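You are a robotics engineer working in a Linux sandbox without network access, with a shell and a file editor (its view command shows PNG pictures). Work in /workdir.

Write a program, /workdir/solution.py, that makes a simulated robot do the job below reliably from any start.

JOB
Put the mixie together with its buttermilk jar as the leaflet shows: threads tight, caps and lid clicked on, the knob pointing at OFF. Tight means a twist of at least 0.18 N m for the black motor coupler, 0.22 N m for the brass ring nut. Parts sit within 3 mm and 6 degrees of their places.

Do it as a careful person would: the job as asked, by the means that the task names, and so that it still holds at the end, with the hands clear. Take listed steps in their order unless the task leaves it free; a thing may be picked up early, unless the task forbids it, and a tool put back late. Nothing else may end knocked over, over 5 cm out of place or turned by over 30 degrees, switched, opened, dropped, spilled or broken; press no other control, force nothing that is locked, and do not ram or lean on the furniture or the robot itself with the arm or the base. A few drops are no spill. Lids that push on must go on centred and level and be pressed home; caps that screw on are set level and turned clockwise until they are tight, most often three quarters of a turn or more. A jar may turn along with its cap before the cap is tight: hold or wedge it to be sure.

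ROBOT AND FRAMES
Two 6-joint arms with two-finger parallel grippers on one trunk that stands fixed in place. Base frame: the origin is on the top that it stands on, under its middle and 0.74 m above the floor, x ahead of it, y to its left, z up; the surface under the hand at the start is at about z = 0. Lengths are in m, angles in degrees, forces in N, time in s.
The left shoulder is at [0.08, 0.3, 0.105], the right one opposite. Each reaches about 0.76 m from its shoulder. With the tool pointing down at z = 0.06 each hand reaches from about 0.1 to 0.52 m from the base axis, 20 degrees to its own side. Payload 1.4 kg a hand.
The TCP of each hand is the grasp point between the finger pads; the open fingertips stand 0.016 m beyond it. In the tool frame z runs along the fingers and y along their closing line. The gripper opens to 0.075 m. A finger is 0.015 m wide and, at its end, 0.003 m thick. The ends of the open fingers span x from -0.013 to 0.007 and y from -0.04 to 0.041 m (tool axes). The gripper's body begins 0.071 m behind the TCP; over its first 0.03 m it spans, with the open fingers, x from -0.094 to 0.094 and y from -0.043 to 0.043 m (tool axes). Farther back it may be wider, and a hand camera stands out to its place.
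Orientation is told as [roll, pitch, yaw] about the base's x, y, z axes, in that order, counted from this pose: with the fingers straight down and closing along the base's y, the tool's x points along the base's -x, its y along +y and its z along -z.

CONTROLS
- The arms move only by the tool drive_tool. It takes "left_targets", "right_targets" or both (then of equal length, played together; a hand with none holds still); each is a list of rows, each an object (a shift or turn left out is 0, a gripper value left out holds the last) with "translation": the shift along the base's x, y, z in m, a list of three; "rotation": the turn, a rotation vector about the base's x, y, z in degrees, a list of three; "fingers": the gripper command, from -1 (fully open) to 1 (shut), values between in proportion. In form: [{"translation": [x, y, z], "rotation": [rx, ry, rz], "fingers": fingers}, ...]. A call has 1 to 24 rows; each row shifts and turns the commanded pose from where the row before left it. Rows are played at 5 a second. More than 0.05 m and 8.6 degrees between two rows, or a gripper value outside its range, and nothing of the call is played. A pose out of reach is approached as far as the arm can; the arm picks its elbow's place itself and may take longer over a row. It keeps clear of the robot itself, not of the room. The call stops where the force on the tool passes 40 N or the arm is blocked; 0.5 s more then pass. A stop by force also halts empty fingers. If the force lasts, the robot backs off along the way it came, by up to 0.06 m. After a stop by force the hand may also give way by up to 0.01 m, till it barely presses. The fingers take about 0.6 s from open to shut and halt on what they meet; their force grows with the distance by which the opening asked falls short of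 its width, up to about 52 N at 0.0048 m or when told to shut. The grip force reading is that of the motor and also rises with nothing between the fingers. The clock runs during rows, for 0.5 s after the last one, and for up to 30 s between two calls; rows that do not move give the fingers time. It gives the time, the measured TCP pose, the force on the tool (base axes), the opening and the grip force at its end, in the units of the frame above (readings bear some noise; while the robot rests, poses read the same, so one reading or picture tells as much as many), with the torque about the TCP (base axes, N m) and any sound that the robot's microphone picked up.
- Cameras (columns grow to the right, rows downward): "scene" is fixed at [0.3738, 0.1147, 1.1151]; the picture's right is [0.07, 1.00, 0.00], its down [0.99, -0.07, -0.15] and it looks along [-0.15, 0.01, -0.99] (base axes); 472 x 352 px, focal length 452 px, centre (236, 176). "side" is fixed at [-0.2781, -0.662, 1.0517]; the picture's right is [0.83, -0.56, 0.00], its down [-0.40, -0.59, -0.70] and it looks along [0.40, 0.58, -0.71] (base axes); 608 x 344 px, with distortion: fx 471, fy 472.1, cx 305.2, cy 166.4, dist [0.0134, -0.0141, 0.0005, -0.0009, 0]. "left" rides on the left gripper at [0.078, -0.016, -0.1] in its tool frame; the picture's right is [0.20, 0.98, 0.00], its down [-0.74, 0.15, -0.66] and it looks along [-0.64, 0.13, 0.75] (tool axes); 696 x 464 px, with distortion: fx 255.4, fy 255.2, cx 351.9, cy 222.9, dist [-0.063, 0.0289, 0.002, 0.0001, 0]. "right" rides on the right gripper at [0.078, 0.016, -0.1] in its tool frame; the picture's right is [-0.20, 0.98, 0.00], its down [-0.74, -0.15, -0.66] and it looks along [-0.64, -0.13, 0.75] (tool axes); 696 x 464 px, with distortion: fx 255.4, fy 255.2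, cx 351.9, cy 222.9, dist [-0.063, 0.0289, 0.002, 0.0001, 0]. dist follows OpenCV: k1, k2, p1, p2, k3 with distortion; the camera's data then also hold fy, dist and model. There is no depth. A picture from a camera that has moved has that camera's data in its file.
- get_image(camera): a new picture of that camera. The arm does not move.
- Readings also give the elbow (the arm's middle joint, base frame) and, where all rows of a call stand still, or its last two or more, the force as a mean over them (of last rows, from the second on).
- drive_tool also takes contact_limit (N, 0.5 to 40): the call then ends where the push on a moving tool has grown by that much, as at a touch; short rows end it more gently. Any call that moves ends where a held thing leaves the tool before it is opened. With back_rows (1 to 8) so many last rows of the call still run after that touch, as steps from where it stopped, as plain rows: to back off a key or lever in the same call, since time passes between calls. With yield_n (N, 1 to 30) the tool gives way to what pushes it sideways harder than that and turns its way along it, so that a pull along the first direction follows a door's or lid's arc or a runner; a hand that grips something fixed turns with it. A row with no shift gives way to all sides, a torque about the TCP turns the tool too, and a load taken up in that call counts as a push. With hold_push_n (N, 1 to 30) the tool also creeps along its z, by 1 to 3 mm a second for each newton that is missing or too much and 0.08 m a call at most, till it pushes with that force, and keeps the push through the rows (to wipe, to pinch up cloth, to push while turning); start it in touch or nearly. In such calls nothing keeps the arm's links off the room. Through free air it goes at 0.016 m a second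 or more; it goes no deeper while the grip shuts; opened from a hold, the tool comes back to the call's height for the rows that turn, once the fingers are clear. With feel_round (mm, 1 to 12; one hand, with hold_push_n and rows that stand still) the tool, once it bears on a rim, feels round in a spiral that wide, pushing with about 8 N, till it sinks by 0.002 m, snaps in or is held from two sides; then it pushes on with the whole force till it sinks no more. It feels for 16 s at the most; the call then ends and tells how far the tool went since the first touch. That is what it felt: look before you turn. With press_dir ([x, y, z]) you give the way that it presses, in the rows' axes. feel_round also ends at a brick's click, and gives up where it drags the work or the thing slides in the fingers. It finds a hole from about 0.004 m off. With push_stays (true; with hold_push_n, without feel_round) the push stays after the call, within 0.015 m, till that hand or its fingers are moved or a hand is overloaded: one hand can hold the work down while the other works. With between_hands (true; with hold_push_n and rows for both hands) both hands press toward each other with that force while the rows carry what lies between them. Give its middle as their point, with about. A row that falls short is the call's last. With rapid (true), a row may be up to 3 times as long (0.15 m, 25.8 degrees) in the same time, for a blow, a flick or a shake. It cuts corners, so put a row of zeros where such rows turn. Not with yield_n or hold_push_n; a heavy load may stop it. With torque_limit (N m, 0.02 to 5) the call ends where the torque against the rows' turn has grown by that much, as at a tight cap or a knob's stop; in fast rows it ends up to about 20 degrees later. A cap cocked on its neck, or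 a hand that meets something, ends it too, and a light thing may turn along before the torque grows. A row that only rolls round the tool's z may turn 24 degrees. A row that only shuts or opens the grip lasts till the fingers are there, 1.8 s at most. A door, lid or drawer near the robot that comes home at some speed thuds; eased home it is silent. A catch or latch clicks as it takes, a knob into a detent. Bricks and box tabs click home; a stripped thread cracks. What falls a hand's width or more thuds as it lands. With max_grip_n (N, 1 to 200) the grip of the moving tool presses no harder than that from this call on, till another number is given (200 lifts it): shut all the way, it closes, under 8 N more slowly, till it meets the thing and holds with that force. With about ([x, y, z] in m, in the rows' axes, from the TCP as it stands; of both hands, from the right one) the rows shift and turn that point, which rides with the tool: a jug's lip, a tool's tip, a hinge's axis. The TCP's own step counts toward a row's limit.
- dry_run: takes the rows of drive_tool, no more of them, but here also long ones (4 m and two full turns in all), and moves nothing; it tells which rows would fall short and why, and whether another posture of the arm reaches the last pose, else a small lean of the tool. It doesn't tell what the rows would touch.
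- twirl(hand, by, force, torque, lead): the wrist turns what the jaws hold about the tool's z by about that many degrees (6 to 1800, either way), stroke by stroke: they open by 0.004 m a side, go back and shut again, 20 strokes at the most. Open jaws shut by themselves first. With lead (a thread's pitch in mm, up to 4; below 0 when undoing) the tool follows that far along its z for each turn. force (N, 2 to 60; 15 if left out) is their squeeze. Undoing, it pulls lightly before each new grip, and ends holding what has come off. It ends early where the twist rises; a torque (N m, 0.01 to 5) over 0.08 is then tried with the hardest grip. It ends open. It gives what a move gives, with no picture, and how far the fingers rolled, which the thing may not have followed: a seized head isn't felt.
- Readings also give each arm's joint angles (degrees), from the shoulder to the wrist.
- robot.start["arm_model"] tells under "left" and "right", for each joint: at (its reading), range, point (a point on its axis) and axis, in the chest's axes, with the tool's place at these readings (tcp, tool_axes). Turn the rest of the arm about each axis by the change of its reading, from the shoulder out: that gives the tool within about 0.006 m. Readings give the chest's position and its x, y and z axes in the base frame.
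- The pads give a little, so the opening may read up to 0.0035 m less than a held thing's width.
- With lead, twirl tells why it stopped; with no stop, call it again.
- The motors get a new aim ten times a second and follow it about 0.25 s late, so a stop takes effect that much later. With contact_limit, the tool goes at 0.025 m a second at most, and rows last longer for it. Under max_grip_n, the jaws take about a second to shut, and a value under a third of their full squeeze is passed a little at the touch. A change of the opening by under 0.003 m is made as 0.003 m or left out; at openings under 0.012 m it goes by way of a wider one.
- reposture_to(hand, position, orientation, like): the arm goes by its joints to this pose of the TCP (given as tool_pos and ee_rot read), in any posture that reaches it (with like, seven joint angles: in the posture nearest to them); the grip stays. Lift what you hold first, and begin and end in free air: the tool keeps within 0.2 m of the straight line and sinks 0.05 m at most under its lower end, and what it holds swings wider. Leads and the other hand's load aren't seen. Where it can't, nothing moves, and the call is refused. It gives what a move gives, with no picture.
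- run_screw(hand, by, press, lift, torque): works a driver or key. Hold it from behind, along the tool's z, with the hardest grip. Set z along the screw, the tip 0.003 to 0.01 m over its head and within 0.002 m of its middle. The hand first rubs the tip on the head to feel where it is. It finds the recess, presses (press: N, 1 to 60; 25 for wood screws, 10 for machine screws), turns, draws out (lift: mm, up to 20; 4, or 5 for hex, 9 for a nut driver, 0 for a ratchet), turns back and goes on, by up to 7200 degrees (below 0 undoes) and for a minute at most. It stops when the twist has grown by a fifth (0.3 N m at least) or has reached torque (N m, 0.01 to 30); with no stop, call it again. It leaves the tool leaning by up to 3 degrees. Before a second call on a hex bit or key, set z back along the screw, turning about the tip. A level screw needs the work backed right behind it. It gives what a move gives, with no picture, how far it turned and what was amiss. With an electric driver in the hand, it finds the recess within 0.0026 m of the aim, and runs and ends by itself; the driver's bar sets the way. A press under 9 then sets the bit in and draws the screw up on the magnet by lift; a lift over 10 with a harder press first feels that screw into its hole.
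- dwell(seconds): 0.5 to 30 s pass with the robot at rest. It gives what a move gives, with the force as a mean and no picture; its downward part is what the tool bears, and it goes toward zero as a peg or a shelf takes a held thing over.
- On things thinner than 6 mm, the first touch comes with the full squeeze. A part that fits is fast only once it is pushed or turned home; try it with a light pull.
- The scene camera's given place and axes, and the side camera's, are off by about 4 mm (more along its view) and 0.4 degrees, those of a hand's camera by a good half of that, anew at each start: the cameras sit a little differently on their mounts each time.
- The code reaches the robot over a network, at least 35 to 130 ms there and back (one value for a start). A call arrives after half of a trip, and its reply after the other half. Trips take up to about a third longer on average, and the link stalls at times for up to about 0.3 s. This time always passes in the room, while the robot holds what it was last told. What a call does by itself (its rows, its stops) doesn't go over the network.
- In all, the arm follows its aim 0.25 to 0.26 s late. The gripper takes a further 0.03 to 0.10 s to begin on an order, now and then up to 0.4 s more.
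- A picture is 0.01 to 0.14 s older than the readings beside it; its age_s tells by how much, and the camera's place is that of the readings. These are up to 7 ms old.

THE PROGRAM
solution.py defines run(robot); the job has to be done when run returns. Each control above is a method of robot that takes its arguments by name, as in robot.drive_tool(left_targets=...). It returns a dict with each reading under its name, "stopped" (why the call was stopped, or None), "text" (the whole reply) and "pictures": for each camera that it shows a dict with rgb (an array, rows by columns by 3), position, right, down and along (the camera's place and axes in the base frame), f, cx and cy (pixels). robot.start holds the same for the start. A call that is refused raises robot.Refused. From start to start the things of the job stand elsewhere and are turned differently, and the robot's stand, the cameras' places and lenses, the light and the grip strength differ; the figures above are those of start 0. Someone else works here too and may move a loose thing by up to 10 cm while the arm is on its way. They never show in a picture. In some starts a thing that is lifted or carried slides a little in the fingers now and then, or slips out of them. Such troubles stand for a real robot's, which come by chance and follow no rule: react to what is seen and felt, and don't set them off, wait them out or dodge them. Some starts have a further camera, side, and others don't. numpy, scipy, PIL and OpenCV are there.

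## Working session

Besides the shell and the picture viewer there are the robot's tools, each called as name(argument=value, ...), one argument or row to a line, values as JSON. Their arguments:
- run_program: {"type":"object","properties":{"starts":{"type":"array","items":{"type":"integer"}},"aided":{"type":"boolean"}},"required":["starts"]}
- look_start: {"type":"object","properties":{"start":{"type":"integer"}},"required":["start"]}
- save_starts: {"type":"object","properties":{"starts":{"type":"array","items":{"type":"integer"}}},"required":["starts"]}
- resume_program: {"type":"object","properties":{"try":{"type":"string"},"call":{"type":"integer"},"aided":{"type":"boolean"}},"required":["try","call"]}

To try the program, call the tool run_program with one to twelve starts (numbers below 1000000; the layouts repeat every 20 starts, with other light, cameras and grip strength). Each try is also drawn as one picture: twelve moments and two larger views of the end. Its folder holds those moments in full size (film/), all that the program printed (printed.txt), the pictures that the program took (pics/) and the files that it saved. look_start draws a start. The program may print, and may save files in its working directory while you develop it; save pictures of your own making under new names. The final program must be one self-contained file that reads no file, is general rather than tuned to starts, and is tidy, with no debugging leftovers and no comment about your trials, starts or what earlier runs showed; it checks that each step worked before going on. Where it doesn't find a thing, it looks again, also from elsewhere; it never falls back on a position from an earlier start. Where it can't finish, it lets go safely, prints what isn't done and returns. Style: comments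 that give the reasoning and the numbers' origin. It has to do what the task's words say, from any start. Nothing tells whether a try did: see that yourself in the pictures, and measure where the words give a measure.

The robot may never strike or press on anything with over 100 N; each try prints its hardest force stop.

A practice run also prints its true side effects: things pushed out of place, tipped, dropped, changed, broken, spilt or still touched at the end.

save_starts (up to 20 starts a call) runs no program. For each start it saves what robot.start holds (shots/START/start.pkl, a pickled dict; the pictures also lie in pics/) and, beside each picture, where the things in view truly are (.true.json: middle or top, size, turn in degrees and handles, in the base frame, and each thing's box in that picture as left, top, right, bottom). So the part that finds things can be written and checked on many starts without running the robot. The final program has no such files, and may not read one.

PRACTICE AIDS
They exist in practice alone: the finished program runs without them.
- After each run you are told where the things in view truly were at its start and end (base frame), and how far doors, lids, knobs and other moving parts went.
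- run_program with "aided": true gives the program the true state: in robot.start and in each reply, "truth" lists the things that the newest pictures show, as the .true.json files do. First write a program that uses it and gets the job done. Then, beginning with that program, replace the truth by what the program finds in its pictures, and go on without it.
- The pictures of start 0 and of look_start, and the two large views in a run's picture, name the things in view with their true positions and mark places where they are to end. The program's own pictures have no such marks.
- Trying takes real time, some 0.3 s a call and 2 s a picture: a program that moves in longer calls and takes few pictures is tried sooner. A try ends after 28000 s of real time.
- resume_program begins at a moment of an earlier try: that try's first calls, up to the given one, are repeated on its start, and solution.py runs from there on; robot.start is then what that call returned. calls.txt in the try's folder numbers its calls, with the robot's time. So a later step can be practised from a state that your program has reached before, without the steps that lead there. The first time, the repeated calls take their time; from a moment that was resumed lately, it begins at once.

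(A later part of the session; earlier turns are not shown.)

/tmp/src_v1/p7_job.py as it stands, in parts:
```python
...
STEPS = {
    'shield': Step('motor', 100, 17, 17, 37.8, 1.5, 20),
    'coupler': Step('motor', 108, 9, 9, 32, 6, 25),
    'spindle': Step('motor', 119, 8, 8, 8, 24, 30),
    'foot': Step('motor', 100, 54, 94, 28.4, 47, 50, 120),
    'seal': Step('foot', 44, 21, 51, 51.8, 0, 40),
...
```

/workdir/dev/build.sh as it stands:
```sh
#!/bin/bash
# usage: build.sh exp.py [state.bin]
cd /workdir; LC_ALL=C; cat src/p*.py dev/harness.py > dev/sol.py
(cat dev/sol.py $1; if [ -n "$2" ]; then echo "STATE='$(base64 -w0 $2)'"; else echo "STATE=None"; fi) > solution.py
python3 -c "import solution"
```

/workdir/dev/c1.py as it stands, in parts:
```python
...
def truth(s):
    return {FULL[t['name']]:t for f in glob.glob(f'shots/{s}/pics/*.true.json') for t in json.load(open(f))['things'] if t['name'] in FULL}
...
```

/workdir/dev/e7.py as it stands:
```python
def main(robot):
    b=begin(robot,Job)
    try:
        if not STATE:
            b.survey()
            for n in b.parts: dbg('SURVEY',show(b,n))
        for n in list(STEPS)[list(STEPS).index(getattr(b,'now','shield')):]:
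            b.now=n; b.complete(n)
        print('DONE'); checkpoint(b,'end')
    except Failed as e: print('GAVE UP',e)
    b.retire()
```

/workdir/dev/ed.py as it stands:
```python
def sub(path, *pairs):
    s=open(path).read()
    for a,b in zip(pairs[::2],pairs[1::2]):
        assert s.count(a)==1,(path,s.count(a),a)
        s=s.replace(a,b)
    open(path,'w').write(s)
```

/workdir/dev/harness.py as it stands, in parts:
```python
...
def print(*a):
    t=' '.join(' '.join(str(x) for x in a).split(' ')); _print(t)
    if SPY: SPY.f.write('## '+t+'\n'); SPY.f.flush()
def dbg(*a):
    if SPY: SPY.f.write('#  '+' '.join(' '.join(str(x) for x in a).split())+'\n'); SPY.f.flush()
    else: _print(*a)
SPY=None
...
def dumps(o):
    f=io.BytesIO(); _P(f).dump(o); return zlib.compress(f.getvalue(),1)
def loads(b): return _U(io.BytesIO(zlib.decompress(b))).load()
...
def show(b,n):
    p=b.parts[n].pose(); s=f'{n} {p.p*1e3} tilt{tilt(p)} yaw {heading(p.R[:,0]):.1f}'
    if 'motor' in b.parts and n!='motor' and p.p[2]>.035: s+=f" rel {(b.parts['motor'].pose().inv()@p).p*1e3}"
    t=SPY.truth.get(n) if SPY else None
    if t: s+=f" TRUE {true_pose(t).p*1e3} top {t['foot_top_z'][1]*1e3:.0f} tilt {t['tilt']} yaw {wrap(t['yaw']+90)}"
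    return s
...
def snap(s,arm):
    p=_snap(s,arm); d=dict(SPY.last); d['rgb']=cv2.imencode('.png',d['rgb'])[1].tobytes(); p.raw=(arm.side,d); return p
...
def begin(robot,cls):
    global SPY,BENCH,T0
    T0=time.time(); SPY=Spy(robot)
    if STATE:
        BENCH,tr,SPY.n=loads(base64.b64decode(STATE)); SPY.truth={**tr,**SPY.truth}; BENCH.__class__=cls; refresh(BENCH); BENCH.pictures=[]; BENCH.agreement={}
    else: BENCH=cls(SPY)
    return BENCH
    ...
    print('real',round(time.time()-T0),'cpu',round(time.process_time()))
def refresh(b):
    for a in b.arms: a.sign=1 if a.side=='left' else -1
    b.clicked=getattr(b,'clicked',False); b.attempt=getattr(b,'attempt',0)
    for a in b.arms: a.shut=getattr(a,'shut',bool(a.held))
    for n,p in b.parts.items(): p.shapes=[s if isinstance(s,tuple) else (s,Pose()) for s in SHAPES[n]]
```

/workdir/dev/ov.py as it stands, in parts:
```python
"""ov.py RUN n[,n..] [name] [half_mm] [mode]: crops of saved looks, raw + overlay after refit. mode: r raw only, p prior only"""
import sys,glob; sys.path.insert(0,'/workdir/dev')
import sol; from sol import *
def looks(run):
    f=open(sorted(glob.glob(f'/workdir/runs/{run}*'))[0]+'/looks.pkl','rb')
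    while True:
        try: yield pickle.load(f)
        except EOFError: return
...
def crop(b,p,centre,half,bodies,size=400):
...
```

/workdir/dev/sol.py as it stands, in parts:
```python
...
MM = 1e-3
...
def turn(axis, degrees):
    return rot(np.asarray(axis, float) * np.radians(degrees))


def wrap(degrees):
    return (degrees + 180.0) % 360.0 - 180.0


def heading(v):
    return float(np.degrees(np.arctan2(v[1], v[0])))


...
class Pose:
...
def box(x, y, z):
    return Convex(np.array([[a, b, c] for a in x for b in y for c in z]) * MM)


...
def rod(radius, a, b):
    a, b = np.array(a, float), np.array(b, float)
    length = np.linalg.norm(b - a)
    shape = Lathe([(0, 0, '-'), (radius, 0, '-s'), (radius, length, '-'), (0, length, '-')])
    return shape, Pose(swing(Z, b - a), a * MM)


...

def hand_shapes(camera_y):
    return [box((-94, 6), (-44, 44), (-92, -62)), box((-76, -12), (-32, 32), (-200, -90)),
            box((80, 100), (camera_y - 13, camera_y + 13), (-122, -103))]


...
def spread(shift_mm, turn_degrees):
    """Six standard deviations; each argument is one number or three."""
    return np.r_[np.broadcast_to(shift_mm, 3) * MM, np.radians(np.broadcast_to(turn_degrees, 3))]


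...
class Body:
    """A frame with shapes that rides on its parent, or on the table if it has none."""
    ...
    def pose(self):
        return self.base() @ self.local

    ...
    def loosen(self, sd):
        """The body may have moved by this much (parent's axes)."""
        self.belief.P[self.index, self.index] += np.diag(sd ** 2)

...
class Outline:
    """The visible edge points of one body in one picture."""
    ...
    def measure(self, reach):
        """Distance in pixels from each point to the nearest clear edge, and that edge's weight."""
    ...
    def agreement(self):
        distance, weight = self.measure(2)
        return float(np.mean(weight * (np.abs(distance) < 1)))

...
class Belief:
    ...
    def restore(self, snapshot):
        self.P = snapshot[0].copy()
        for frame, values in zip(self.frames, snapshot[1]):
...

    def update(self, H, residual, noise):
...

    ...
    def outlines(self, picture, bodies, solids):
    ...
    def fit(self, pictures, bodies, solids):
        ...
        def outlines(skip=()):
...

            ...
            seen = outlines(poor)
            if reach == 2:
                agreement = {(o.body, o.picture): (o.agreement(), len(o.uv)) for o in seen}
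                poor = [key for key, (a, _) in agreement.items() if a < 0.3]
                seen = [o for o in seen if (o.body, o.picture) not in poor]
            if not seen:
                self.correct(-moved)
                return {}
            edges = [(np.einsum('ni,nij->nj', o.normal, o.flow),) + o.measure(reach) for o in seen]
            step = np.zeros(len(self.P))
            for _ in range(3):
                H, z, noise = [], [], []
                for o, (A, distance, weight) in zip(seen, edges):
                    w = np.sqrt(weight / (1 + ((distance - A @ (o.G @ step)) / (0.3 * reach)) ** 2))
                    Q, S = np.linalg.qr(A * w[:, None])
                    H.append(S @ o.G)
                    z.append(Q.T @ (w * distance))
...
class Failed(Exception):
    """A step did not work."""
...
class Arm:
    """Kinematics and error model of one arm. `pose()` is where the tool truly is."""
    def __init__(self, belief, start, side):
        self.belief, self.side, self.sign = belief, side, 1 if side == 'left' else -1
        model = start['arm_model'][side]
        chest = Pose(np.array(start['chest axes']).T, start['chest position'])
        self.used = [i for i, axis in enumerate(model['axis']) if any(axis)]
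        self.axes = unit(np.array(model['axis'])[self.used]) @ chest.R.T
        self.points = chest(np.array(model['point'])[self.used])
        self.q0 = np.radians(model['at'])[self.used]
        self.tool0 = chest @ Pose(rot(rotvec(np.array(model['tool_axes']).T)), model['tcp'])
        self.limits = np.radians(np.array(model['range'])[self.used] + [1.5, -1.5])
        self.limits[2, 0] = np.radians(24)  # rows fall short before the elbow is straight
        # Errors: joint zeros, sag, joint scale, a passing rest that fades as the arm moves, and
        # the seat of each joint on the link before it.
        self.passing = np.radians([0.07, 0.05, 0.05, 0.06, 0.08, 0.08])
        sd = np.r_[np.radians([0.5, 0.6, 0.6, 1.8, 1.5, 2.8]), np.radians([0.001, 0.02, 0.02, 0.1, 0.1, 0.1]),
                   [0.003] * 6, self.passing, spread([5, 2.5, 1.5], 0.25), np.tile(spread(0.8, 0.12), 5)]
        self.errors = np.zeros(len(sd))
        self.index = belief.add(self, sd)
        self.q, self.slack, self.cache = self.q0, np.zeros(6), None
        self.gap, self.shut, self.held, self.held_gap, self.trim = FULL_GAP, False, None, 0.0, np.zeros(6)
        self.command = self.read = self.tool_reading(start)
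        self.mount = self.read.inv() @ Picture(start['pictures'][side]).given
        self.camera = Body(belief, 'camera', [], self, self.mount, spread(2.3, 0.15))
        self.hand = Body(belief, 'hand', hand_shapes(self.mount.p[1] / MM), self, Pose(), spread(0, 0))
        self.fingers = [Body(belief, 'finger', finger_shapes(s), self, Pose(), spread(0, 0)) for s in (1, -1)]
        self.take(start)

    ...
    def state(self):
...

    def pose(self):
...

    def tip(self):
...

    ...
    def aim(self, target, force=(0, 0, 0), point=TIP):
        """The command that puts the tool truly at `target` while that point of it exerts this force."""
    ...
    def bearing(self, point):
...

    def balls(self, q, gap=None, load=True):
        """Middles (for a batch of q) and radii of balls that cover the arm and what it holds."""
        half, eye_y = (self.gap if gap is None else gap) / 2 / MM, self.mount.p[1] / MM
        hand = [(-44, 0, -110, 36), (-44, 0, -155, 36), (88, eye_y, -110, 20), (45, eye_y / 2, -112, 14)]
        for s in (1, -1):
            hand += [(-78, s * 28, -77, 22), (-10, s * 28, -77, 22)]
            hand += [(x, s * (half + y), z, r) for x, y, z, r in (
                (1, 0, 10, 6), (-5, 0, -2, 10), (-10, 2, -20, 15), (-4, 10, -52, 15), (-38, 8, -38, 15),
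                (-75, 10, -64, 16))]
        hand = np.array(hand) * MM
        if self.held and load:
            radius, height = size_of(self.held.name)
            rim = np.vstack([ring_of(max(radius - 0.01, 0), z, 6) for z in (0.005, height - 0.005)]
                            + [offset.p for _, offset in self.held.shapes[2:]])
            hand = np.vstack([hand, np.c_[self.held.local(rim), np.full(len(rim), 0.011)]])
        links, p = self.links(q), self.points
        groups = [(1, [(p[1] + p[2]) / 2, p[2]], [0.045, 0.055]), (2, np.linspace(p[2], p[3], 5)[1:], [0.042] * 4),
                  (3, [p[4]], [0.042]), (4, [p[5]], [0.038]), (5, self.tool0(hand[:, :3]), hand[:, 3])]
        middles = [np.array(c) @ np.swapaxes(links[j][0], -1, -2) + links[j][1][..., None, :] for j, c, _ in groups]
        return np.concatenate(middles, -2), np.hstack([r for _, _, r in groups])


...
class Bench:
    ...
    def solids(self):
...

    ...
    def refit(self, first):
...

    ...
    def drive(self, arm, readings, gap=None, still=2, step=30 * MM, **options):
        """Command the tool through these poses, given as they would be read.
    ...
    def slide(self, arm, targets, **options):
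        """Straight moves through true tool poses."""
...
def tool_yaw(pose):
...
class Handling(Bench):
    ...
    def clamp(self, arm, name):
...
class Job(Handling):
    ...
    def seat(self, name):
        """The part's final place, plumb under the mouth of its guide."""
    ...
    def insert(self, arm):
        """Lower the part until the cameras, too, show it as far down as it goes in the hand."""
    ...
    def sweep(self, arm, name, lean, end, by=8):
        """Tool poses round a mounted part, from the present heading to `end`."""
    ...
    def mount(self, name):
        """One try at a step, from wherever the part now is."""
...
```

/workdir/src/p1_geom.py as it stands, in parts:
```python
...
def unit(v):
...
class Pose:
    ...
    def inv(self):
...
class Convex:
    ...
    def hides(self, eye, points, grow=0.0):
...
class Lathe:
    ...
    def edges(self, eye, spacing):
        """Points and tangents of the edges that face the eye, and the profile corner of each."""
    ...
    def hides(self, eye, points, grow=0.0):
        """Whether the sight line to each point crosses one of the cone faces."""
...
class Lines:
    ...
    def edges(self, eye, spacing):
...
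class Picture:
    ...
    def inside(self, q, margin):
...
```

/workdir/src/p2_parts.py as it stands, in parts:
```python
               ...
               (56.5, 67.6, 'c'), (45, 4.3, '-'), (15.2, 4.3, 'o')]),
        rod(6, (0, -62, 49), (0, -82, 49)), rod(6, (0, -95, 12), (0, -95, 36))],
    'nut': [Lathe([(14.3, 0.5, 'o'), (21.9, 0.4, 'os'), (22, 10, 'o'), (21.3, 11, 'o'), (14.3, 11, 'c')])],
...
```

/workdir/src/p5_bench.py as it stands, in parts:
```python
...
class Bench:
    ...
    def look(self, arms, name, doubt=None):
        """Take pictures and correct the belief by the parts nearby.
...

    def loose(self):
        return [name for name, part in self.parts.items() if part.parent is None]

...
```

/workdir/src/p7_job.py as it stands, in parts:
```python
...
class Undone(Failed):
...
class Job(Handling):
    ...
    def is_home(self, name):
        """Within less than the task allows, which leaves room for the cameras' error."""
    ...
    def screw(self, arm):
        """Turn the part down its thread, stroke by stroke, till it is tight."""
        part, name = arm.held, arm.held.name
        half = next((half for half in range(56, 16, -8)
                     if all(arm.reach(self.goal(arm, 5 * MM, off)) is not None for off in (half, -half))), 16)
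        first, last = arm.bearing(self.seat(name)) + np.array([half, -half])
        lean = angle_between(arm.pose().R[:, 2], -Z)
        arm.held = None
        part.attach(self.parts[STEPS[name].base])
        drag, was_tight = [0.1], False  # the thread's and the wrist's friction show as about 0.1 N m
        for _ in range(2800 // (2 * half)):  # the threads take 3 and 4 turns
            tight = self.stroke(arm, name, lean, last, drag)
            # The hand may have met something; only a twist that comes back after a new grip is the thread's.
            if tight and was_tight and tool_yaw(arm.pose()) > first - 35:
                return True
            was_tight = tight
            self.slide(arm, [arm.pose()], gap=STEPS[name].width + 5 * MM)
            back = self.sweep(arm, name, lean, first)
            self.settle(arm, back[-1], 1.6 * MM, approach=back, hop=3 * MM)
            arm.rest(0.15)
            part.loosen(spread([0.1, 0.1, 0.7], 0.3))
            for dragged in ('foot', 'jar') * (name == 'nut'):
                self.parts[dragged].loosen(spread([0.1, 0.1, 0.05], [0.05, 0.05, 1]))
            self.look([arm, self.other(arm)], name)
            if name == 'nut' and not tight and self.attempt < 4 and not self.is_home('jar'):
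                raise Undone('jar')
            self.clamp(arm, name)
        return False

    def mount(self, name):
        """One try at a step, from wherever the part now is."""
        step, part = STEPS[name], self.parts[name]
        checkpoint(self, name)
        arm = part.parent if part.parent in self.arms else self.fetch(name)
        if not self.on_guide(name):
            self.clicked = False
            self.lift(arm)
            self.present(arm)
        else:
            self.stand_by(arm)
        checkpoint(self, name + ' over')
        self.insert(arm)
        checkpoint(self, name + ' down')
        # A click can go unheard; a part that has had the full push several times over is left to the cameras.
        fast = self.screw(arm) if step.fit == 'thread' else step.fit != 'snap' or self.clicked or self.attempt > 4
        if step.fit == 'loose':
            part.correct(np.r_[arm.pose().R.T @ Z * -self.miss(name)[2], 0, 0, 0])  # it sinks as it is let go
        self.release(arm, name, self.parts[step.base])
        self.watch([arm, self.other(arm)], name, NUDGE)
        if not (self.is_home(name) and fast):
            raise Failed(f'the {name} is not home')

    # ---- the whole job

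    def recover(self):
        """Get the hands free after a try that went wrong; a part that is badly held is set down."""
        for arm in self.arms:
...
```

```bash
cd /workdir && awk '/^#  look/{ if ($5=="|") e++; else {e=0}; if (e==4 && $3>30) {print $3; exit}}' runs/020_start12/calls.log; grep '^#  look\|adopt\|JUMP\|sight\|CHECK' runs/020_start12/calls.log | awk '$2=="look"{n=$3} n>=335 && n<=386' | sed -E 's/^#  //; s/ +/ /g' | cut -c1-200
```

```text
81
look 345 0.2s | seal [339.3 106.2 143.9] tilt[0. 0.2] yaw -58.5 rel [ 0.3 -0. 144. ] TRUE [343. 107. 144.] top 151 tilt 1 yaw -57.0
CHECKPOINT seal down 345 t 610.2 real 956
look 349 0.2s | seal [339.3 106.2 143.9] tilt[0. 0.2] yaw -58.5 rel [ 0.3 -0. 144. ] TRUE [343. 107. 144.] top 151 tilt 1 yaw -57.0
CHECKPOINT jar 349 t 615.4 real 963
look 352 0.0s | jar [392.8 464.2 2.6] tilt[ 0.3 -0.2] yaw 2.3 TRUE [397.5 465.2 4. ] top 72 tilt 0 yaw 4.0
look 354 0.0s | jar [392.8 464.2 2.6] tilt[ 0.3 -0.2] yaw 2.3 TRUE [397.5 465.2 4. ] top 72 tilt 0 yaw 4.0
look 356 0.0s | jar [392.8 464.2 2.6] tilt[ 0.3 -0.2] yaw 2.3 TRUE [397.5 465.2 4. ] top 72 tilt 0 yaw 4.0
look 361 0.0s | jar [394.4 465.5 31.7] tilt[ 0.2 -0.3] yaw 2.2 TRUE [400.5 466.2 33. ] top 105 tilt 1 yaw 4.0
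look 366 0.0s | jar [342.7 109.3 216. ] tilt[-7.6 2.9] yaw 5.4 rel [ 3.6 2.9 216.1] TRUE [341.4 112.1 205. ] top 301 tilt 8 yaw 7.0
look 370 0.2s | jar [342.5 109.1 216.2] tilt[-7.6 2.9] yaw 5.4 rel [ 3.4 2.7 216.3] TRUE [341.4 112.1 205. ] top 301 tilt 8 yaw 7.0
look 373 0.2s | jar [336.2 111.7 166. ] tilt[ 0.9 -1. ] yaw 5.0 rel [ -2.4 5.8 166. ] TRUE [340.4 113.1 165. ] top 237 tilt 1 yaw 7.0
look 380 0.2s | jar [338.5 107.3 167.7] tilt[ 0.5 -0.2] yaw 5.1 rel [ -0.5 1.2 167.7] TRUE [343.4 109.1 167. ] top 240 tilt 1 yaw 7.0
CHECKPOINT jar over 380 t 673.0 real 1037
look 386 0.2s | jar [338.1 107. 149.7] tilt[-0.1 0.2] yaw 4.8 rel [ -0.9 0.9 149.8] TRUE [343.4 109.1 149. ] top 222 tilt 2 yaw 7.0
CHECKPOINT jar down 386 t 679.9 real 1051
```

```bash
cd /workdir && grep '^#  look\|adopt\|sight' runs/020_start12/calls.log | head -40 | sed -E 's/^#  //; s/ +/ /g' | grep -v adopt | cut -c1-110 | head -24; python3 dev/ov.py 020_start12 386,471 jar 75 p
```

```text
sight jar 1.39 [397.5 470.1 -0.6] -2
sight knob 1.07 [397.6 304.6 -4.3] 2
look 4 0.1s | jar [396.7 468.2 3.8] tilt[ 0. -0.] yaw -1.6 TRUE [397.5 464.2 4. ] top 72 tilt 0 yaw 4.0
sight jar 1.37 [395.9 459.6 1. ] -1
sight foot 1.31 [225.2 469.3 3.8] -119
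sight spindle 1.02 [381.3 300.5 5.4] 0
sight seal 0.98 [211.1 291.9 4.6] 0
sight spacer 0.95 [301.7 292.8 5.2] 0
look 6 0.2s | jar [397.5 464.8 3.7] tilt[-0. -0.] yaw 0.8 TRUE [397.5 464.2 4. ] top 72 tilt 0 yaw 4.0
sight seal 1.19 [226.5 285.5 7.7] 0
sight spacer 1.13 [316.9 289.8 9.1] 0
sight jar 1.0 [404.3 460.3 1.3] -1
sight knob 0.95 [410.7 294.2 3.8] 9
look 8 0.1s | jar [392. 461.5 3.2] tilt[ 0. -0.] yaw 1.9 TRUE [397.5 464.2 4. ] top 72 tilt 0 yaw 4.0
sight knob 1.16 [404.4 298.8 -0.8] 0
sight spacer 1.12 [308.8 292. 7.8] 0
sight lid 1.12 [ 429.6 -114. 1.8] 0
sight jar 1.08 [388.6 455.3 3.9] 4
look 10 0.1s | knob [402.1 297.5 3.6] tilt[-0. 0.] yaw 5.4 TRUE [408. 300. 4.] top 22 tilt 0 yaw 4.0
sight motor 1.24 [339.6 105.4 -1.4] 5
sight whipper 1.15 [ 318.1 -160.1 3.2] 0
sight seal 1.15 [220.9 290.2 7.3] 0
sight lid 1.15 [ 431. -114. 0.4] 0
sight shield 1.12 [230.1 -62.4 4.2] 0
```

View /workdir/pics/o.png

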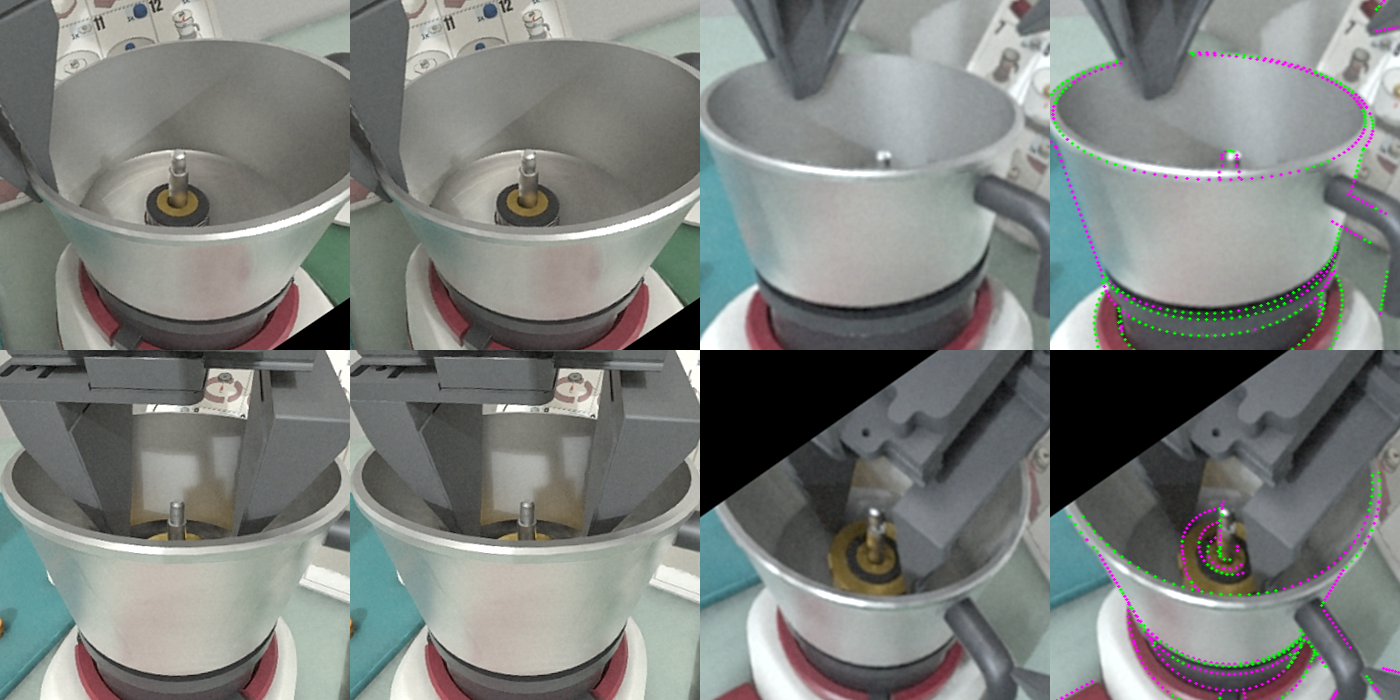

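```bash
cd /workdir && cat > /tmp/e.py <<'E'
import sys,re; sys.path.insert(0,'/workdir/dev')
from ed import sub
sub('src/p2_parts.py',
'''def hand_shapes(camera_y):
    return [box((-94, 6), (-44, 44), (-92, -62)), box((-76, -12), (-32, 32), (-200, -90)),
            box((80, 100), (camera_y - 13, camera_y + 13), (-122, -103))]''',
'''HAND = [box((-94, 6), (-44, 44), (-92, -62)), box((-76, -12), (-32, 32), (-200, -90))]''')
sub('src/p4_arm.py',"hand_shapes(self.mount.p[1] / MM)","HAND",
"half, eye_y = (self.gap if gap is None else gap) / 2 / MM, self.mount.p[1] / MM",
"half, eye = (self.gap if gap is None else gap) / 2 / MM, self.mount.p / MM + [10, 0, -10]",
"(88, eye_y, -110, 20), (45, eye_y / 2, -112, 14)","(*eye, 20), (45, eye[1] / 2, -112, 14)")
sub('dev/harness.py',"a.shut=getattr(a,'shut',bool(a.held))","a.shut=getattr(a,'shut',bool(a.held)); a.hand.shapes=[(s,Pose()) for s in HAND]")
E
python3 /tmp/e.py; dev/build.sh dev/e7.py; cat > /tmp/m.py <<'E'
import sys,pickle; sys.path.insert(0,'/workdir/dev')
from sol import *
M=[]
for s in range(40):
    st=pickle.load(open(f'shots/{s}/start.pkl','rb'))
    for side in('left','right'):
        a=Arm(Belief(),st,side); M.append(np.r_[a.mount.p*1e3*[1,a.sign,1],a.mount.R[:,2]*[100,100*a.sign,100],st['pictures'][side]['f'],st['pictures'][side]['rgb'].shape[:2]])
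M=np.array(M); print(M.min(0),M.max(0),M[24])
E
python3 /tmp/m.py; cat > dev/hd.py <<'E'
import sys; sys.path.insert(0,'/workdir/dev')
from ov import *
T=[]
for run,ns in (('020_start6',(351,466,526,6)),('020_start14',(420,533,676,8))):
    for e in looks(run):
        if e['n'] in ns:
            b,pics=restore(e); b.pictures=pics; b.refit('jar'); j=b.parts['jar']
            t=e['truth']; d=wrap(t['jar']['yaw']-(t['motor']['yaw'] if 'motor' in b.parts else -90))
            want=d+(heading(b.parts['motor'].pose().R[:,0]) if 'motor' in b.parts else 0)
            j.local=Pose(j.local.R@turn(Z,want-heading(j.pose().R[:,0])),j.local.p)
            T.append(crop(b,pics[-1],j.pose()([0,-.08,.03]),.05,[j],340)[1])
cv2.imwrite('pics/o.png',np.vstack([np.hstack(T[:4]),np.hstack(T[4:8])])[...,::-1])
E
python3 dev/hd.py
```

```text
[  77.   -17.4 -101.1  -64.5   13.1   75.3  255.4  464.   696. ] [ 79.3 -15.3 -99.9 -64.1  13.6  75.6 255.4 464.  696. ] [  78.2  -15.4 -100.5  -64.4   13.2   75.4  255.4  464.   696. ]
```

View /workdir/pics/o.png

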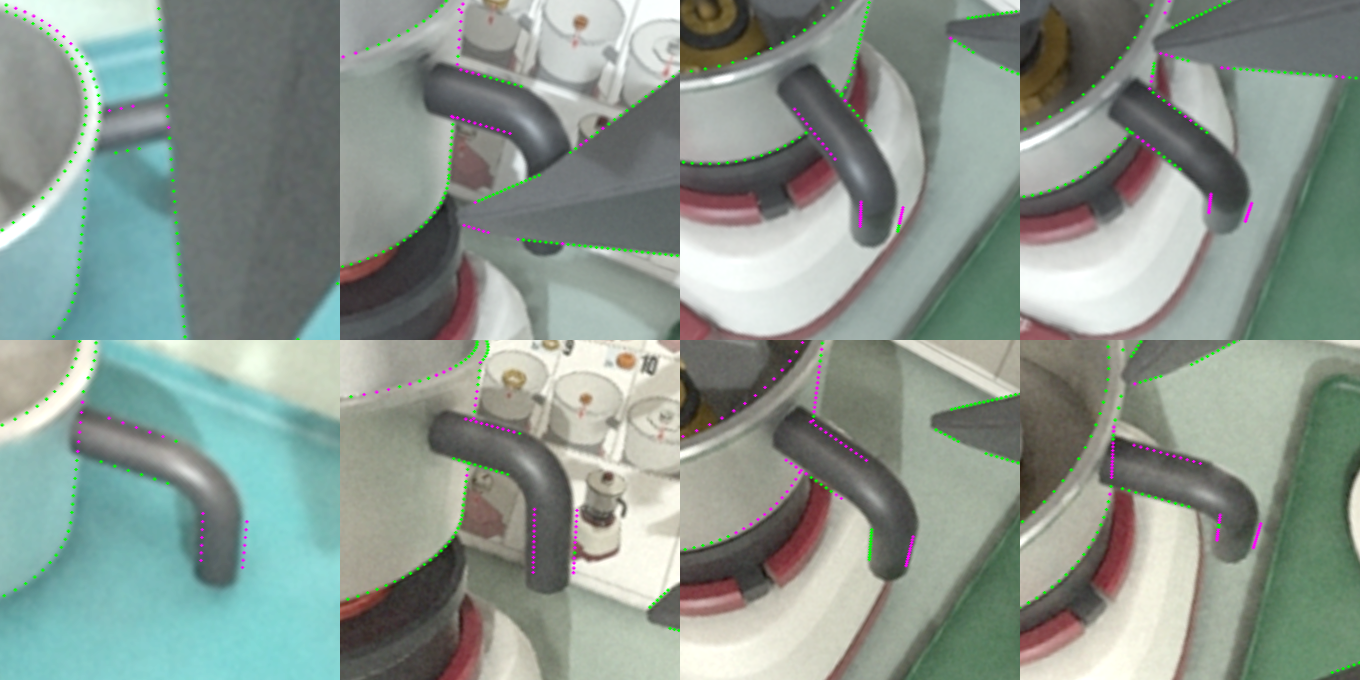

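```bash
cd /workdir && cat > dev/hf.py <<'E'
import sys; sys.path.insert(0,'/workdir/dev')
from ov import *
from scipy.optimize import minimize
V=[]
for run in ('020_start6','020_start14','020_start7','020_start25','020_start16'):
    k=0
    for e in looks(run):
        if 'jar' not in e['names'] or 'motor' not in e['truth'] or not (e['names'][0] in('jar','lid','stopper','cap','foot','knob')): continue
        k+=1
        if k%2: continue
        b,pics=restore(e); b.pictures=pics; b.refit('jar'); j=b.parts['jar']
        if 'motor' not in b.parts or b.agreement.get('jar',0)<.45: continue
        t=e['truth']; want=t['jar']['yaw']-t['motor']['yaw']+heading(b.parts['motor'].pose().R[:,0])
        j.local=Pose(j.local.R@turn(Z,want-heading(j.pose().R[:,0])),j.local.p)
        for p in pics: V.append((b,j,p))
print(len(V))
# offset of the true edge from each rod, by linear least squares on the rod's two ends and radius
P=np.array([(-59,50.5),(-78,49.5),(-80.5,48.7),(-90,41.5),(-92.5,36),(-92.5,12)],float); r=6.5
for it in range(4):
  for i in (0,2,4):
    A=[];Z_=[];W=[]
    for b,j,p in V:
        h=Body.__new__(Body); vars(h).update(vars(j)); h.name='finger'; h.shapes=[rod(r,(0,*P[i]),(0,*P[i+1]))]
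        keep=j.shapes; j.shapes=keep[:1]
        fr=h.pose()@h.shapes[0][1]; cam=p.camera.pose(); pts,tg,_=h.shapes[0][0].edges(fr.inv()(cam.p),.0012)
        pts=fr(pts); tg=tg@fr.R.T; ok=p.inside(cam.inv()(pts),6)
        for s in b.solids():
            if ok.any(): ok&=~s.hides(cam.p,pts,.002)
        j.shapes=keep
        if ok.sum()<4: continue
        o=Outline(h,p,pts[ok],tg[ok]); d,w=o.measure(4 if it<2 else 2.5)
        g=np.einsum('ni,nij->nj',o.normal,o.flow[:,:,:3])@j.pose().R*MM; L=j.pose().inv()(pts[ok])/MM
        a,c=np.r_[0,P[i]],np.r_[0,P[i+1]]; u=unit(c-a); f=(L-a)@u/np.linalg.norm(c-a); rad=unit(L-a-np.outer((L-a)@u,u)); n=np.cross([1,0,0],u)
        A.append(np.c_[(g@n)*(1-f),(g@n)*f,(g*rad).sum(1),g[:,0]]); Z_.append(d); W.append(w)
    A=np.vstack(A);d=np.hstack(Z_);w=np.hstack(W); x=np.zeros(4)
    for _ in range(5): ww=np.sqrt(w/(1+((d-A@x)/1)**2)); x=np.linalg.lstsq(A*ww[:,None],d*ww,rcond=None)[0]
    P[i]+=x[0]*n[1:]; P[i+1]+=x[1]*n[1:]
    if i!=2: r+=x[2]/2
    if it==3: print(i,len(d),x,np.median(abs(d-A@x)).round(2))
print(P.tolist(),r)
E
time python3 dev/hf.py; grep -n "class Lathe" -A62 src/p1_geom.py | sed -n 1,70p | cut -d- -f2- | head -70
```

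```text
133
0 1232 [ 0.  -0.  -0.1  0.3] 0.65
2 1149 [ 0.1  0.1 -0.   0.7] 1.06
4 1797 [-0.  -0.   0.1 -0. ] 0.5
[[-58.92597702242611, 48.715561973080156], [-77.97332812745366, 48.81316340270874], [-80.07217947634616, 48.0945060475046], [-90.18134376053241, 41.72984929960805], [-93.3673822557626, 36.020066759706765], [-93.28776272039406, 11.989249568669393]] 6.614365441504081
108:class Lathe:
    """A solid of revolution.

    The profile lists (radius, height, look) in mm, counter-clockwise round the material. `look`
    says how the circle at that corner shows in a picture: '-' not usable, 'o' only where it is an
    outline, 'f' only where it is one on the far side, 'c' also as a crease or colour border. An added
    's' makes the outline of the face that follows usable too.
    """

    def __init__(self, profile):
        self.rz = np.array([c[:2] for c in profile], float) * MM
        self.look = [c[2] for c in profile]

    def edges(self, eye, spacing):
        """Points and tangents of the edges that face the eye, and the profile corner of each."""
        rz = self.rz
        step = np.roll(rz, -1, 0) - rz
        normal = unit(np.c_[step[:, 1], -step[:, 0]])
        rho, az = np.hypot(eye[0], eye[1]), np.arctan2(eye[1], eye[0])
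        out = []
        for i, ((r, z), look) in enumerate(zip(rz, self.look)):
            if look[0] != '-':
                n = int(np.clip(2 * np.pi * r / spacing, 10, 110))
                a = az + (np.arange(n) + 0.5) * 2 * np.pi / n
                before, after = (normal[k, 0] * (rho * np.cos(a - az) - r) + normal[k, 1] * (eye[2] - z) > 0
                                 for k in (i - 1, i))
                far = np.cos(a - az) < r / rho + 0.3
                a = a[{'c': before | after, 'o': before ^ after, 'f': (before ^ after) & far}[look[0]]]
                c, s = np.cos(a), np.sin(a)
                out.append(np.c_[r * c, r * s, z + 0 * c, -s, c, 0 * c, i + 0 * c])
            if 's' in look and abs(normal[i, 0]) * rho > 1e-6:
                cos = (r - normal[i, 1] / normal[i, 0] * (eye[2] - z)) / rho
                n = int(np.clip(np.linalg.norm(step[i]) / spacing, 1, 25))
                f = (np.arange(n) + 0.5) / n
                q = rz[i] + f[:, None] * step[i]
                for a in (az + np.arccos(cos), az - np.arccos(cos)) if abs(cos) < 1 else ():
                    c, s = np.cos(a), np.sin(a)
                    along = unit(np.array([step[i, 0] * c, step[i, 0] * s, step[i, 1]]))
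                    out.append(np.c_[q[:, 0] * c, q[:, 0] * s, q[:, 1], np.tile(along, (n, 1)), i + f])
        out = np.vstack(out) if out else np.zeros((0, 7))
        return out[:, :3], out[:, 3:6], out[:, 6]

    def hides(self, eye, points, grow=0.0):
        """Whether the sight line to each point crosses one of the cone faces."""
        hidden = np.zeros(len(points), bool)
        middle = Z * (self.rz[:, 1].min() + self.rz[:, 1].max()) / 2
        d = unit(eye - points)
        near = np.linalg.norm(np.cross(d, eye - middle), axis=1) < np.hypot(*(self.rz - [0, middle[2]]).T).max()
        points, d = points[near], d[near]
        length = np.linalg.norm(eye - points, axis=1, keepdims=True)
        r0, z0 = self.rz.T
        dr, dz = (np.roll(self.rz, -1, 0) - self.rz).T
        dz = np.where(np.abs(dz) < 2e-5, 2e-5, dz)
        # Along the line the face's radius is u + v t; it is met where that equals the line's radius.
        u = r0 + dr / dz * (points[:, 2:] - z0)
        v = dr / dz * d[:, 2:]
        a = (d[:, :2] ** 2).sum(1, keepdims=True) - v * v
        b = (d[:, :2] * points[:, :2]).sum(1, keepdims=True) - u * v
        c = (points[:, :2] ** 2).sum(1, keepdims=True) - u * u
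        a = np.where(np.abs(a) < 1e-12, 1e-12, a)
        disc = b * b - a * c
        root = np.sqrt(np.maximum(disc, 0))
        for t in ((-b + root) / a, (-b - root) / a):
real	0m36.912s
user	0m59.782s
sys	0m2.012s
```

```bash
cd /workdir && cat > /tmp/e.py <<'E'
import sys,re; sys.path.insert(0,'/workdir/dev')
from ed import sub
sub('src/p2_parts.py',"rod(6, (0, -62, 49), (0, -82, 49)), rod(6, (0, -95, 12), (0, -95, 36))","rod(6.6, (0, -59, 48.7), (0, -78, 48.7)), rod(6.6, (0, -93.3, 12), (0, -93.3, 36))")
sub('src/p5_bench.py','''    def loose(self):''','''    def seek_turn(self, name):
        """Try a part at all turns nearby in the last pictures; on a round one, only small marks show it."""
        part, scores = self.parts[name], {}
        start = part.local
        for angle in np.arange(-60, 61) * 0.75:  # about two pixels apart
            part.local = start @ Pose(turn(Z, angle))
            scores[angle] = sum((o.agreement() - 0.25) * len(o.uv) for picture in self.pictures
                                for o in self.belief.outlines(picture, [part], self.solids()))
        scores[0] += 6  # so many edge points may agree by chance
        dbg('TURN', max(scores, key=scores.get), np.percentile(list(scores.values()), [50, 90, 100]) - scores[0])
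        part.local = start @ Pose(turn(Z, max(scores, key=scores.get)))
        part.loosen(spread(0, [0, 0, 1]))
        self.refit(name)

    def loose(self):''')
sub('src/p7_job.py','''            for dragged in ('foot', 'jar') * (name == 'nut'):
                self.parts[dragged].loosen(spread([0.1, 0.1, 0.05], [0.05, 0.05, 1]))
''','''            self.parts[STEPS[name].base].loosen(spread([0.1, 0.1, 0.03], [0.03, 0.03, 0.3]))
''','''            if name == 'nut' and not tight and self.attempt < 4 and not self.is_home('jar'):
                raise Undone('jar')
''','',
'''            raise Failed(f'the {name} is not home')
''','''            raise Failed(f'the {name} is not home')
        if name == 'nut' and self.attempt < 5:  # in its last half turn it may drag the jar round
            self.seek_turn('jar')
            if not self.is_home('jar'):
                raise Undone('jar')
''')
E
python3 /tmp/e.py; grep -n "class Pose" -A8 src/p1_geom.py | grep init -A2; cat > dev/e8.py <<'E'
def main(robot):
    b=begin(robot,Job)
    def tr(): print('YAWS',{n:SPY.truth[n]['yaw'] for n in('motor','foot','seal','jar','nut')},show(b,'jar'))
    b.look(b.arms,'nut'); tr()
    b.seek_turn('jar'); tr()
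    for k in range(2):
        if b.is_home('jar'): break
        for n in('jar','nut'):
            try: b.mount(n)
            except Failed as e: print(e); b.recover()
            tr()
E
grep 'CHECKPOINT spacer\|CHECKPOINT nut' runs/020_start6/calls.log | head -4
```

```text
65-    def __init__(self, R=None, p=None):
66-        self.R = np.eye(3) if R is None else np.array(R, float)
67-        self.p = np.zeros(3) if p is None else np.array(p, float)
#  CHECKPOINT nut 374 t 671.2 real 1050
#  CHECKPOINT nut over 401 t 719.2 real 1103
#  CHECKPOINT nut down 406 t 724.7 real 1119
#  CHECKPOINT spacer 485 t 872.4 real 1488
```

```bash
cd /workdir && dev/build.sh dev/e8.py runs/020_start6/state_485.bin
```

```text
(no output)
```

resume_program(
  try="020_start6",
  call=485,
  aided=true,
)

```text
start 6: the program ran to its end; ended at 1042 s after 112 calls; force stops 0; side effects: none; picture: runs/021_start6/film.png
truly, at the start (base frame, m): mixie motor middle [0.322, 0.113, 0.059], turned -90.0 degrees; grey drip shield middle [0.236, -0.061, 0.008], turned -90.0 degrees; jar spindle middle [0.237, -0.221, 0.042], turned -90.0 degrees; black jar foot middle [0.23, 0.46, 0.037], turned -91.0 degrees; red seal middle [0.21, 0.285, 0.015], turned -91.0 degrees; steel mixie jar middle [0.397, 0.426, 0.038], turned -91.0 degrees; orange spacer middle [0.3, 0.283, 0.016], turned -91.0 degrees; wavy whipper middle [0.326, -0.156, 0.01], turned -90.0 degrees; black motor coupler middle [0.236, -0.141, 0.014], turned -90.0 degrees; brass ring nut middle [0.326, -0.066, 0.01], turned -90.0 degrees; blue spindle cap middle [0.327, -0.246, 0.013], turned -90.0 degrees; white jar lid middle [0.436, -0.105, 0.018], turned -90.0 degrees; red lid stopper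 middle [0.442, -0.255, 0.015], turned -90.0 degrees; speed knob middle [0.395, 0.282, 0.013], turned -91.0 degrees; teal tray middle [0.321, 0.383, 0.011], turned -91.0 degrees; dark green tray middle [0.351, -0.166, 0.007], turned -90.0 degrees
truly, at the end (base frame, m): mixie motor middle [0.322, 0.113, 0.059], turned -90.0 degrees; grey drip shield middle [0.352, 0.112, 0.104], turned -56.0 degrees; jar spindle middle [0.352, 0.113, 0.157], turned -45.0 degrees; black jar foot middle [0.351, 0.111, 0.133], turned 148.0 degrees; red seal middle [0.351, 0.113, 0.145], turned -152.0 degrees; steel mixie jar middle [0.347, 0.093, 0.182], turned -106.0 degrees; orange spacer middle [0.3, 0.283, 0.016], turned -91.0 degrees; wavy whipper middle [0.326, -0.156, 0.01], turned -90.0 degrees; black motor coupler middle [0.352, 0.113, 0.117], turned -49.0 degrees; brass ring nut middle [0.352, 0.113, 0.157], turned -80.0 degrees; white jar lid middle [0.436, -0.105, 0.018], turned -90.0 degrees; red lid stopper middle [0.442, -0.255, 0.015], turned -90.0 degrees; speed knob middle [0.395, 0.282, 0.013], turned -91.0 degrees; dark green tray middle [0.351, -0.166, 0.007], turned -90.0 degrees; mixie leaflet middle [0.645, 0.097, 0.133], turned -92.0 degrees; teal tray middle [0.321, 0.383, 0.011], turned -91.0 degrees
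YAWS {'motor': -90.0, 'foot': 148.0, 'seal': -152.0, 'jar': -106.0, 'nut': -79.0} jar [348.7 116.9 149.8] tilt[0.4 0.2] yaw 7.1 rel [ -0.3  -0.2 149.9] TRUE [351.9 113.5 148. ] top 216 tilt 0 yaw -16.0
YAWS {'motor': -90.0, 'foot': 148.0, 'seal': -152.0, 'jar': -106.0, 'nut': -79.0} jar [348.9 116.9 149.7] tilt[0.4 0.2] yaw -15.6 rel [ -0.2  -0.1 149.8] TRUE [351.9 113.5 148. ] top 216 tilt 0 yaw -16.0
YAWS {'motor': -90.0, 'foot': 151.0, 'seal': -149.0, 'jar': -103.0, 'nut': -76.0} jar [349.1 118.1 148.5] tilt[ 0.5 -0. ] yaw -0.6 rel [  0.3   0.2 148.6] TRUE [352.8 113.8 148. ] top 216 tilt 0 yaw -13.0
the jar has left its place
YAWS {'motor': -90.0, 'foot': 148.0, 'seal': -152.0, 'jar': -106.0, 'nut': -79.0} jar [349.6 117.9 148.5] tilt[0.4 0.1] yaw -15.4 rel [  0.6   0.2 148.7] TRUE [352.9 113.5 148. ] top 216 tilt 0 yaw -16.0
the jar is not home
YAWS {'motor': -90.0, 'foot': 150.0, 'seal': -150.0, 'jar': -104.0, 'nut': -77.0} jar [349.4 117.8 147.8] tilt[-0.5  0.4] yaw -7.2 rel [  0.7   0.6 148. ] TRUE [352.2 113.7 148. ] top 216 tilt 0 yaw -14.0
the jar has left its place
YAWS {'motor': -90.0, 'foot': 148.0, 'seal': -152.0, 'jar': -106.0, 'nut': -80.0} jar [349.5 118.2 148. ] tilt[-0.5  0.4] yaw -14.8 rel [  1.    0.3 148.2] TRUE [352.9 113.5 148. ] top 216 tilt 0 yaw -16.0
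real 379 cpu 33
```

```bash
cd /workdir && python3 dev/tr.py jar,seal,nut 020_start{6,14,13} | awk '{printf "%s", $1; for(i=NF-7;i<=NF;i++) printf " %s",$i; print ""}'; cat > dev/mk.py <<'E'
"""mk.py RUN n -> /tmp/state.bin from the state before look n"""
import sys; sys.path.insert(0,'/workdir/dev')
from ov import *
for e in looks(sys.argv[1]):
    if e['n']==int(sys.argv[2]): open('/tmp/state.bin','wb').write(dumps((loads(e['pre']),e['truth'],e['n']))); print('ok')
E
python3 dev/mk.py 020_start6 460; cat > dev/e8.py <<'E'
def main(robot):
    b=begin(robot,Job); arm=b.left; name='nut'
    def tr(tag):
        b.snap(b.right); t=SPY.truth
        print(tag,round(tool_yaw(arm.pose())),[int(t[n]['yaw']) for n in('foot','seal','jar','nut')],t['jar']['foot_top_z'],t['nut']['foot_top_z'][0],((arm.tip()-b.parts[name].pose().p)*1e3),arm.force,arm.torque[2])
    b.look(b.arms,'nut'); tr('start')
    first,last=arm.bearing(b.seat(name))+np.array([56,-56]); lean=15.4
    b.clamp(arm,name); tr('clamp')
    ps=b.sweep(arm,name,lean,last)
    for k in range(0,len(ps),3):
        b.drive(arm,[arm.aim(p,-3*Z) for p in ps[k:k+3]],still=0); tr('turn')
    b.slide(arm,[arm.pose()],gap=STEPS[name].width+5*MM); tr('open')
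    ps=b.sweep(arm,name,lean,first)
    for k in range(0,len(ps),5):
        b.slide(arm,ps[k:k+5],still=0); tr('back')
    b.clamp(arm,name); tr('clamp')
    ps=b.sweep(arm,name,lean,last)
    for k in range(0,8,2):
        b.drive(arm,[arm.aim(p,-3*Z) for p in ps[k:k+2]],still=0,torque_limit=.25); tr('turn')
E
dev/build.sh dev/e8.py /tmp/state.bin
```

```text
020_start6 436:-87,-150,153 442:-87,-150,46 448:-87,-150,-66 454:-87,-150,-177 460:-87,-151,76 466:-105,-152,-22 475:-106,-152,-79 526:-105,-151,-77
020_start14 501:-89,-145,33 507:-89,-145,-77 513:-89,-145,170 519:-89,-145,59 525:-89,-146,-47 533:-96,-146,-83 541:-96,-146,-84 676:-95,-145,-83
020_start13 507:-93,-152,132 513:-93,-152,54 519:-93,-152,-26 525:-94,-152,-105 534:-95,-152,-125 544:-95,-152,-126 664:-94,-151,-125 720:-93,-151,-125
ok
```

resume_program(
  try="020_start6",
  call=460,
  aided=true,
)

```text
start 6: the program ran to its end; ended at 834 s after 0 calls; force stops 0; side effects: none; picture: runs/022_start6/film.png
truly, at the start (base frame, m): mixie motor middle [0.322, 0.113, 0.059], turned -90.0 degrees; grey drip shield middle [0.236, -0.061, 0.008], turned -90.0 degrees; jar spindle middle [0.237, -0.221, 0.042], turned -90.0 degrees; black jar foot middle [0.23, 0.46, 0.037], turned -91.0 degrees; red seal middle [0.21, 0.285, 0.015], turned -91.0 degrees; steel mixie jar middle [0.397, 0.426, 0.038], turned -91.0 degrees; orange spacer middle [0.3, 0.283, 0.016], turned -91.0 degrees; wavy whipper middle [0.326, -0.156, 0.01], turned -90.0 degrees; black motor coupler middle [0.236, -0.141, 0.014], turned -90.0 degrees; brass ring nut middle [0.326, -0.066, 0.01], turned -90.0 degrees; blue spindle cap middle [0.327, -0.246, 0.013], turned -90.0 degrees; white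 jar lid middle [0.436, -0.105, 0.018], turned -90.0 degrees; red lid stopper middle [0.442, -0.255, 0.015], turned -90.0 degrees; speed knob middle [0.395, 0.282, 0.013], turned -91.0 degrees; teal tray middle [0.321, 0.383, 0.011], turned -91.0 degrees; dark green tray middle [0.351, -0.166, 0.007], turned -90.0 degrees
truly, at the end (base frame, m): mixie motor middle [0.322, 0.113, 0.059], turned -90.0 degrees; grey drip shield middle [0.352, 0.112, 0.104], turned -56.0 degrees; jar spindle middle [0.352, 0.112, 0.157], turned -46.0 degrees; black jar foot middle [0.351, 0.11, 0.133], turned 149.0 degrees; red seal middle [0.352, 0.112, 0.146], turned -151.0 degrees; steel mixie jar middle [0.352, 0.091, 0.183], turned -87.0 degrees; orange spacer middle [0.3, 0.283, 0.016], turned -91.0 degrees; wavy whipper middle [0.326, -0.156, 0.01], turned -90.0 degrees; black motor coupler middle [0.352, 0.113, 0.117], turned -49.0 degrees; brass ring nut middle [0.352, 0.112, 0.158], turned 76.0 degrees; white jar lid middle [0.436, -0.105, 0.018], turned -90.0 degrees; red lid stopper middle [0.442, -0.255, 0.015], turned -90.0 degrees; speed knob middle [0.395, 0.282, 0.013], turned -91.0 degrees; dark green tray middle [0.351, -0.166, 0.007], turned -90.0 degrees; mixie leaflet middle [0.645, 0.097, 0.133], turned -92.0 degrees; teal tray middle [0.321, 0.383, 0.011], turned -91.0 degrees
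EXC AttributeError("'NoneType' object has no attribute 'get_image'")
real 0 cpu 1
```

```bash
cd /workdir && sed -i 's/^def refresh(b):/def refresh(b):\n    b.robot=SPY/' dev/harness.py && dev/build.sh dev/e8.py /tmp/state.bin
```

```text
(no output)
```

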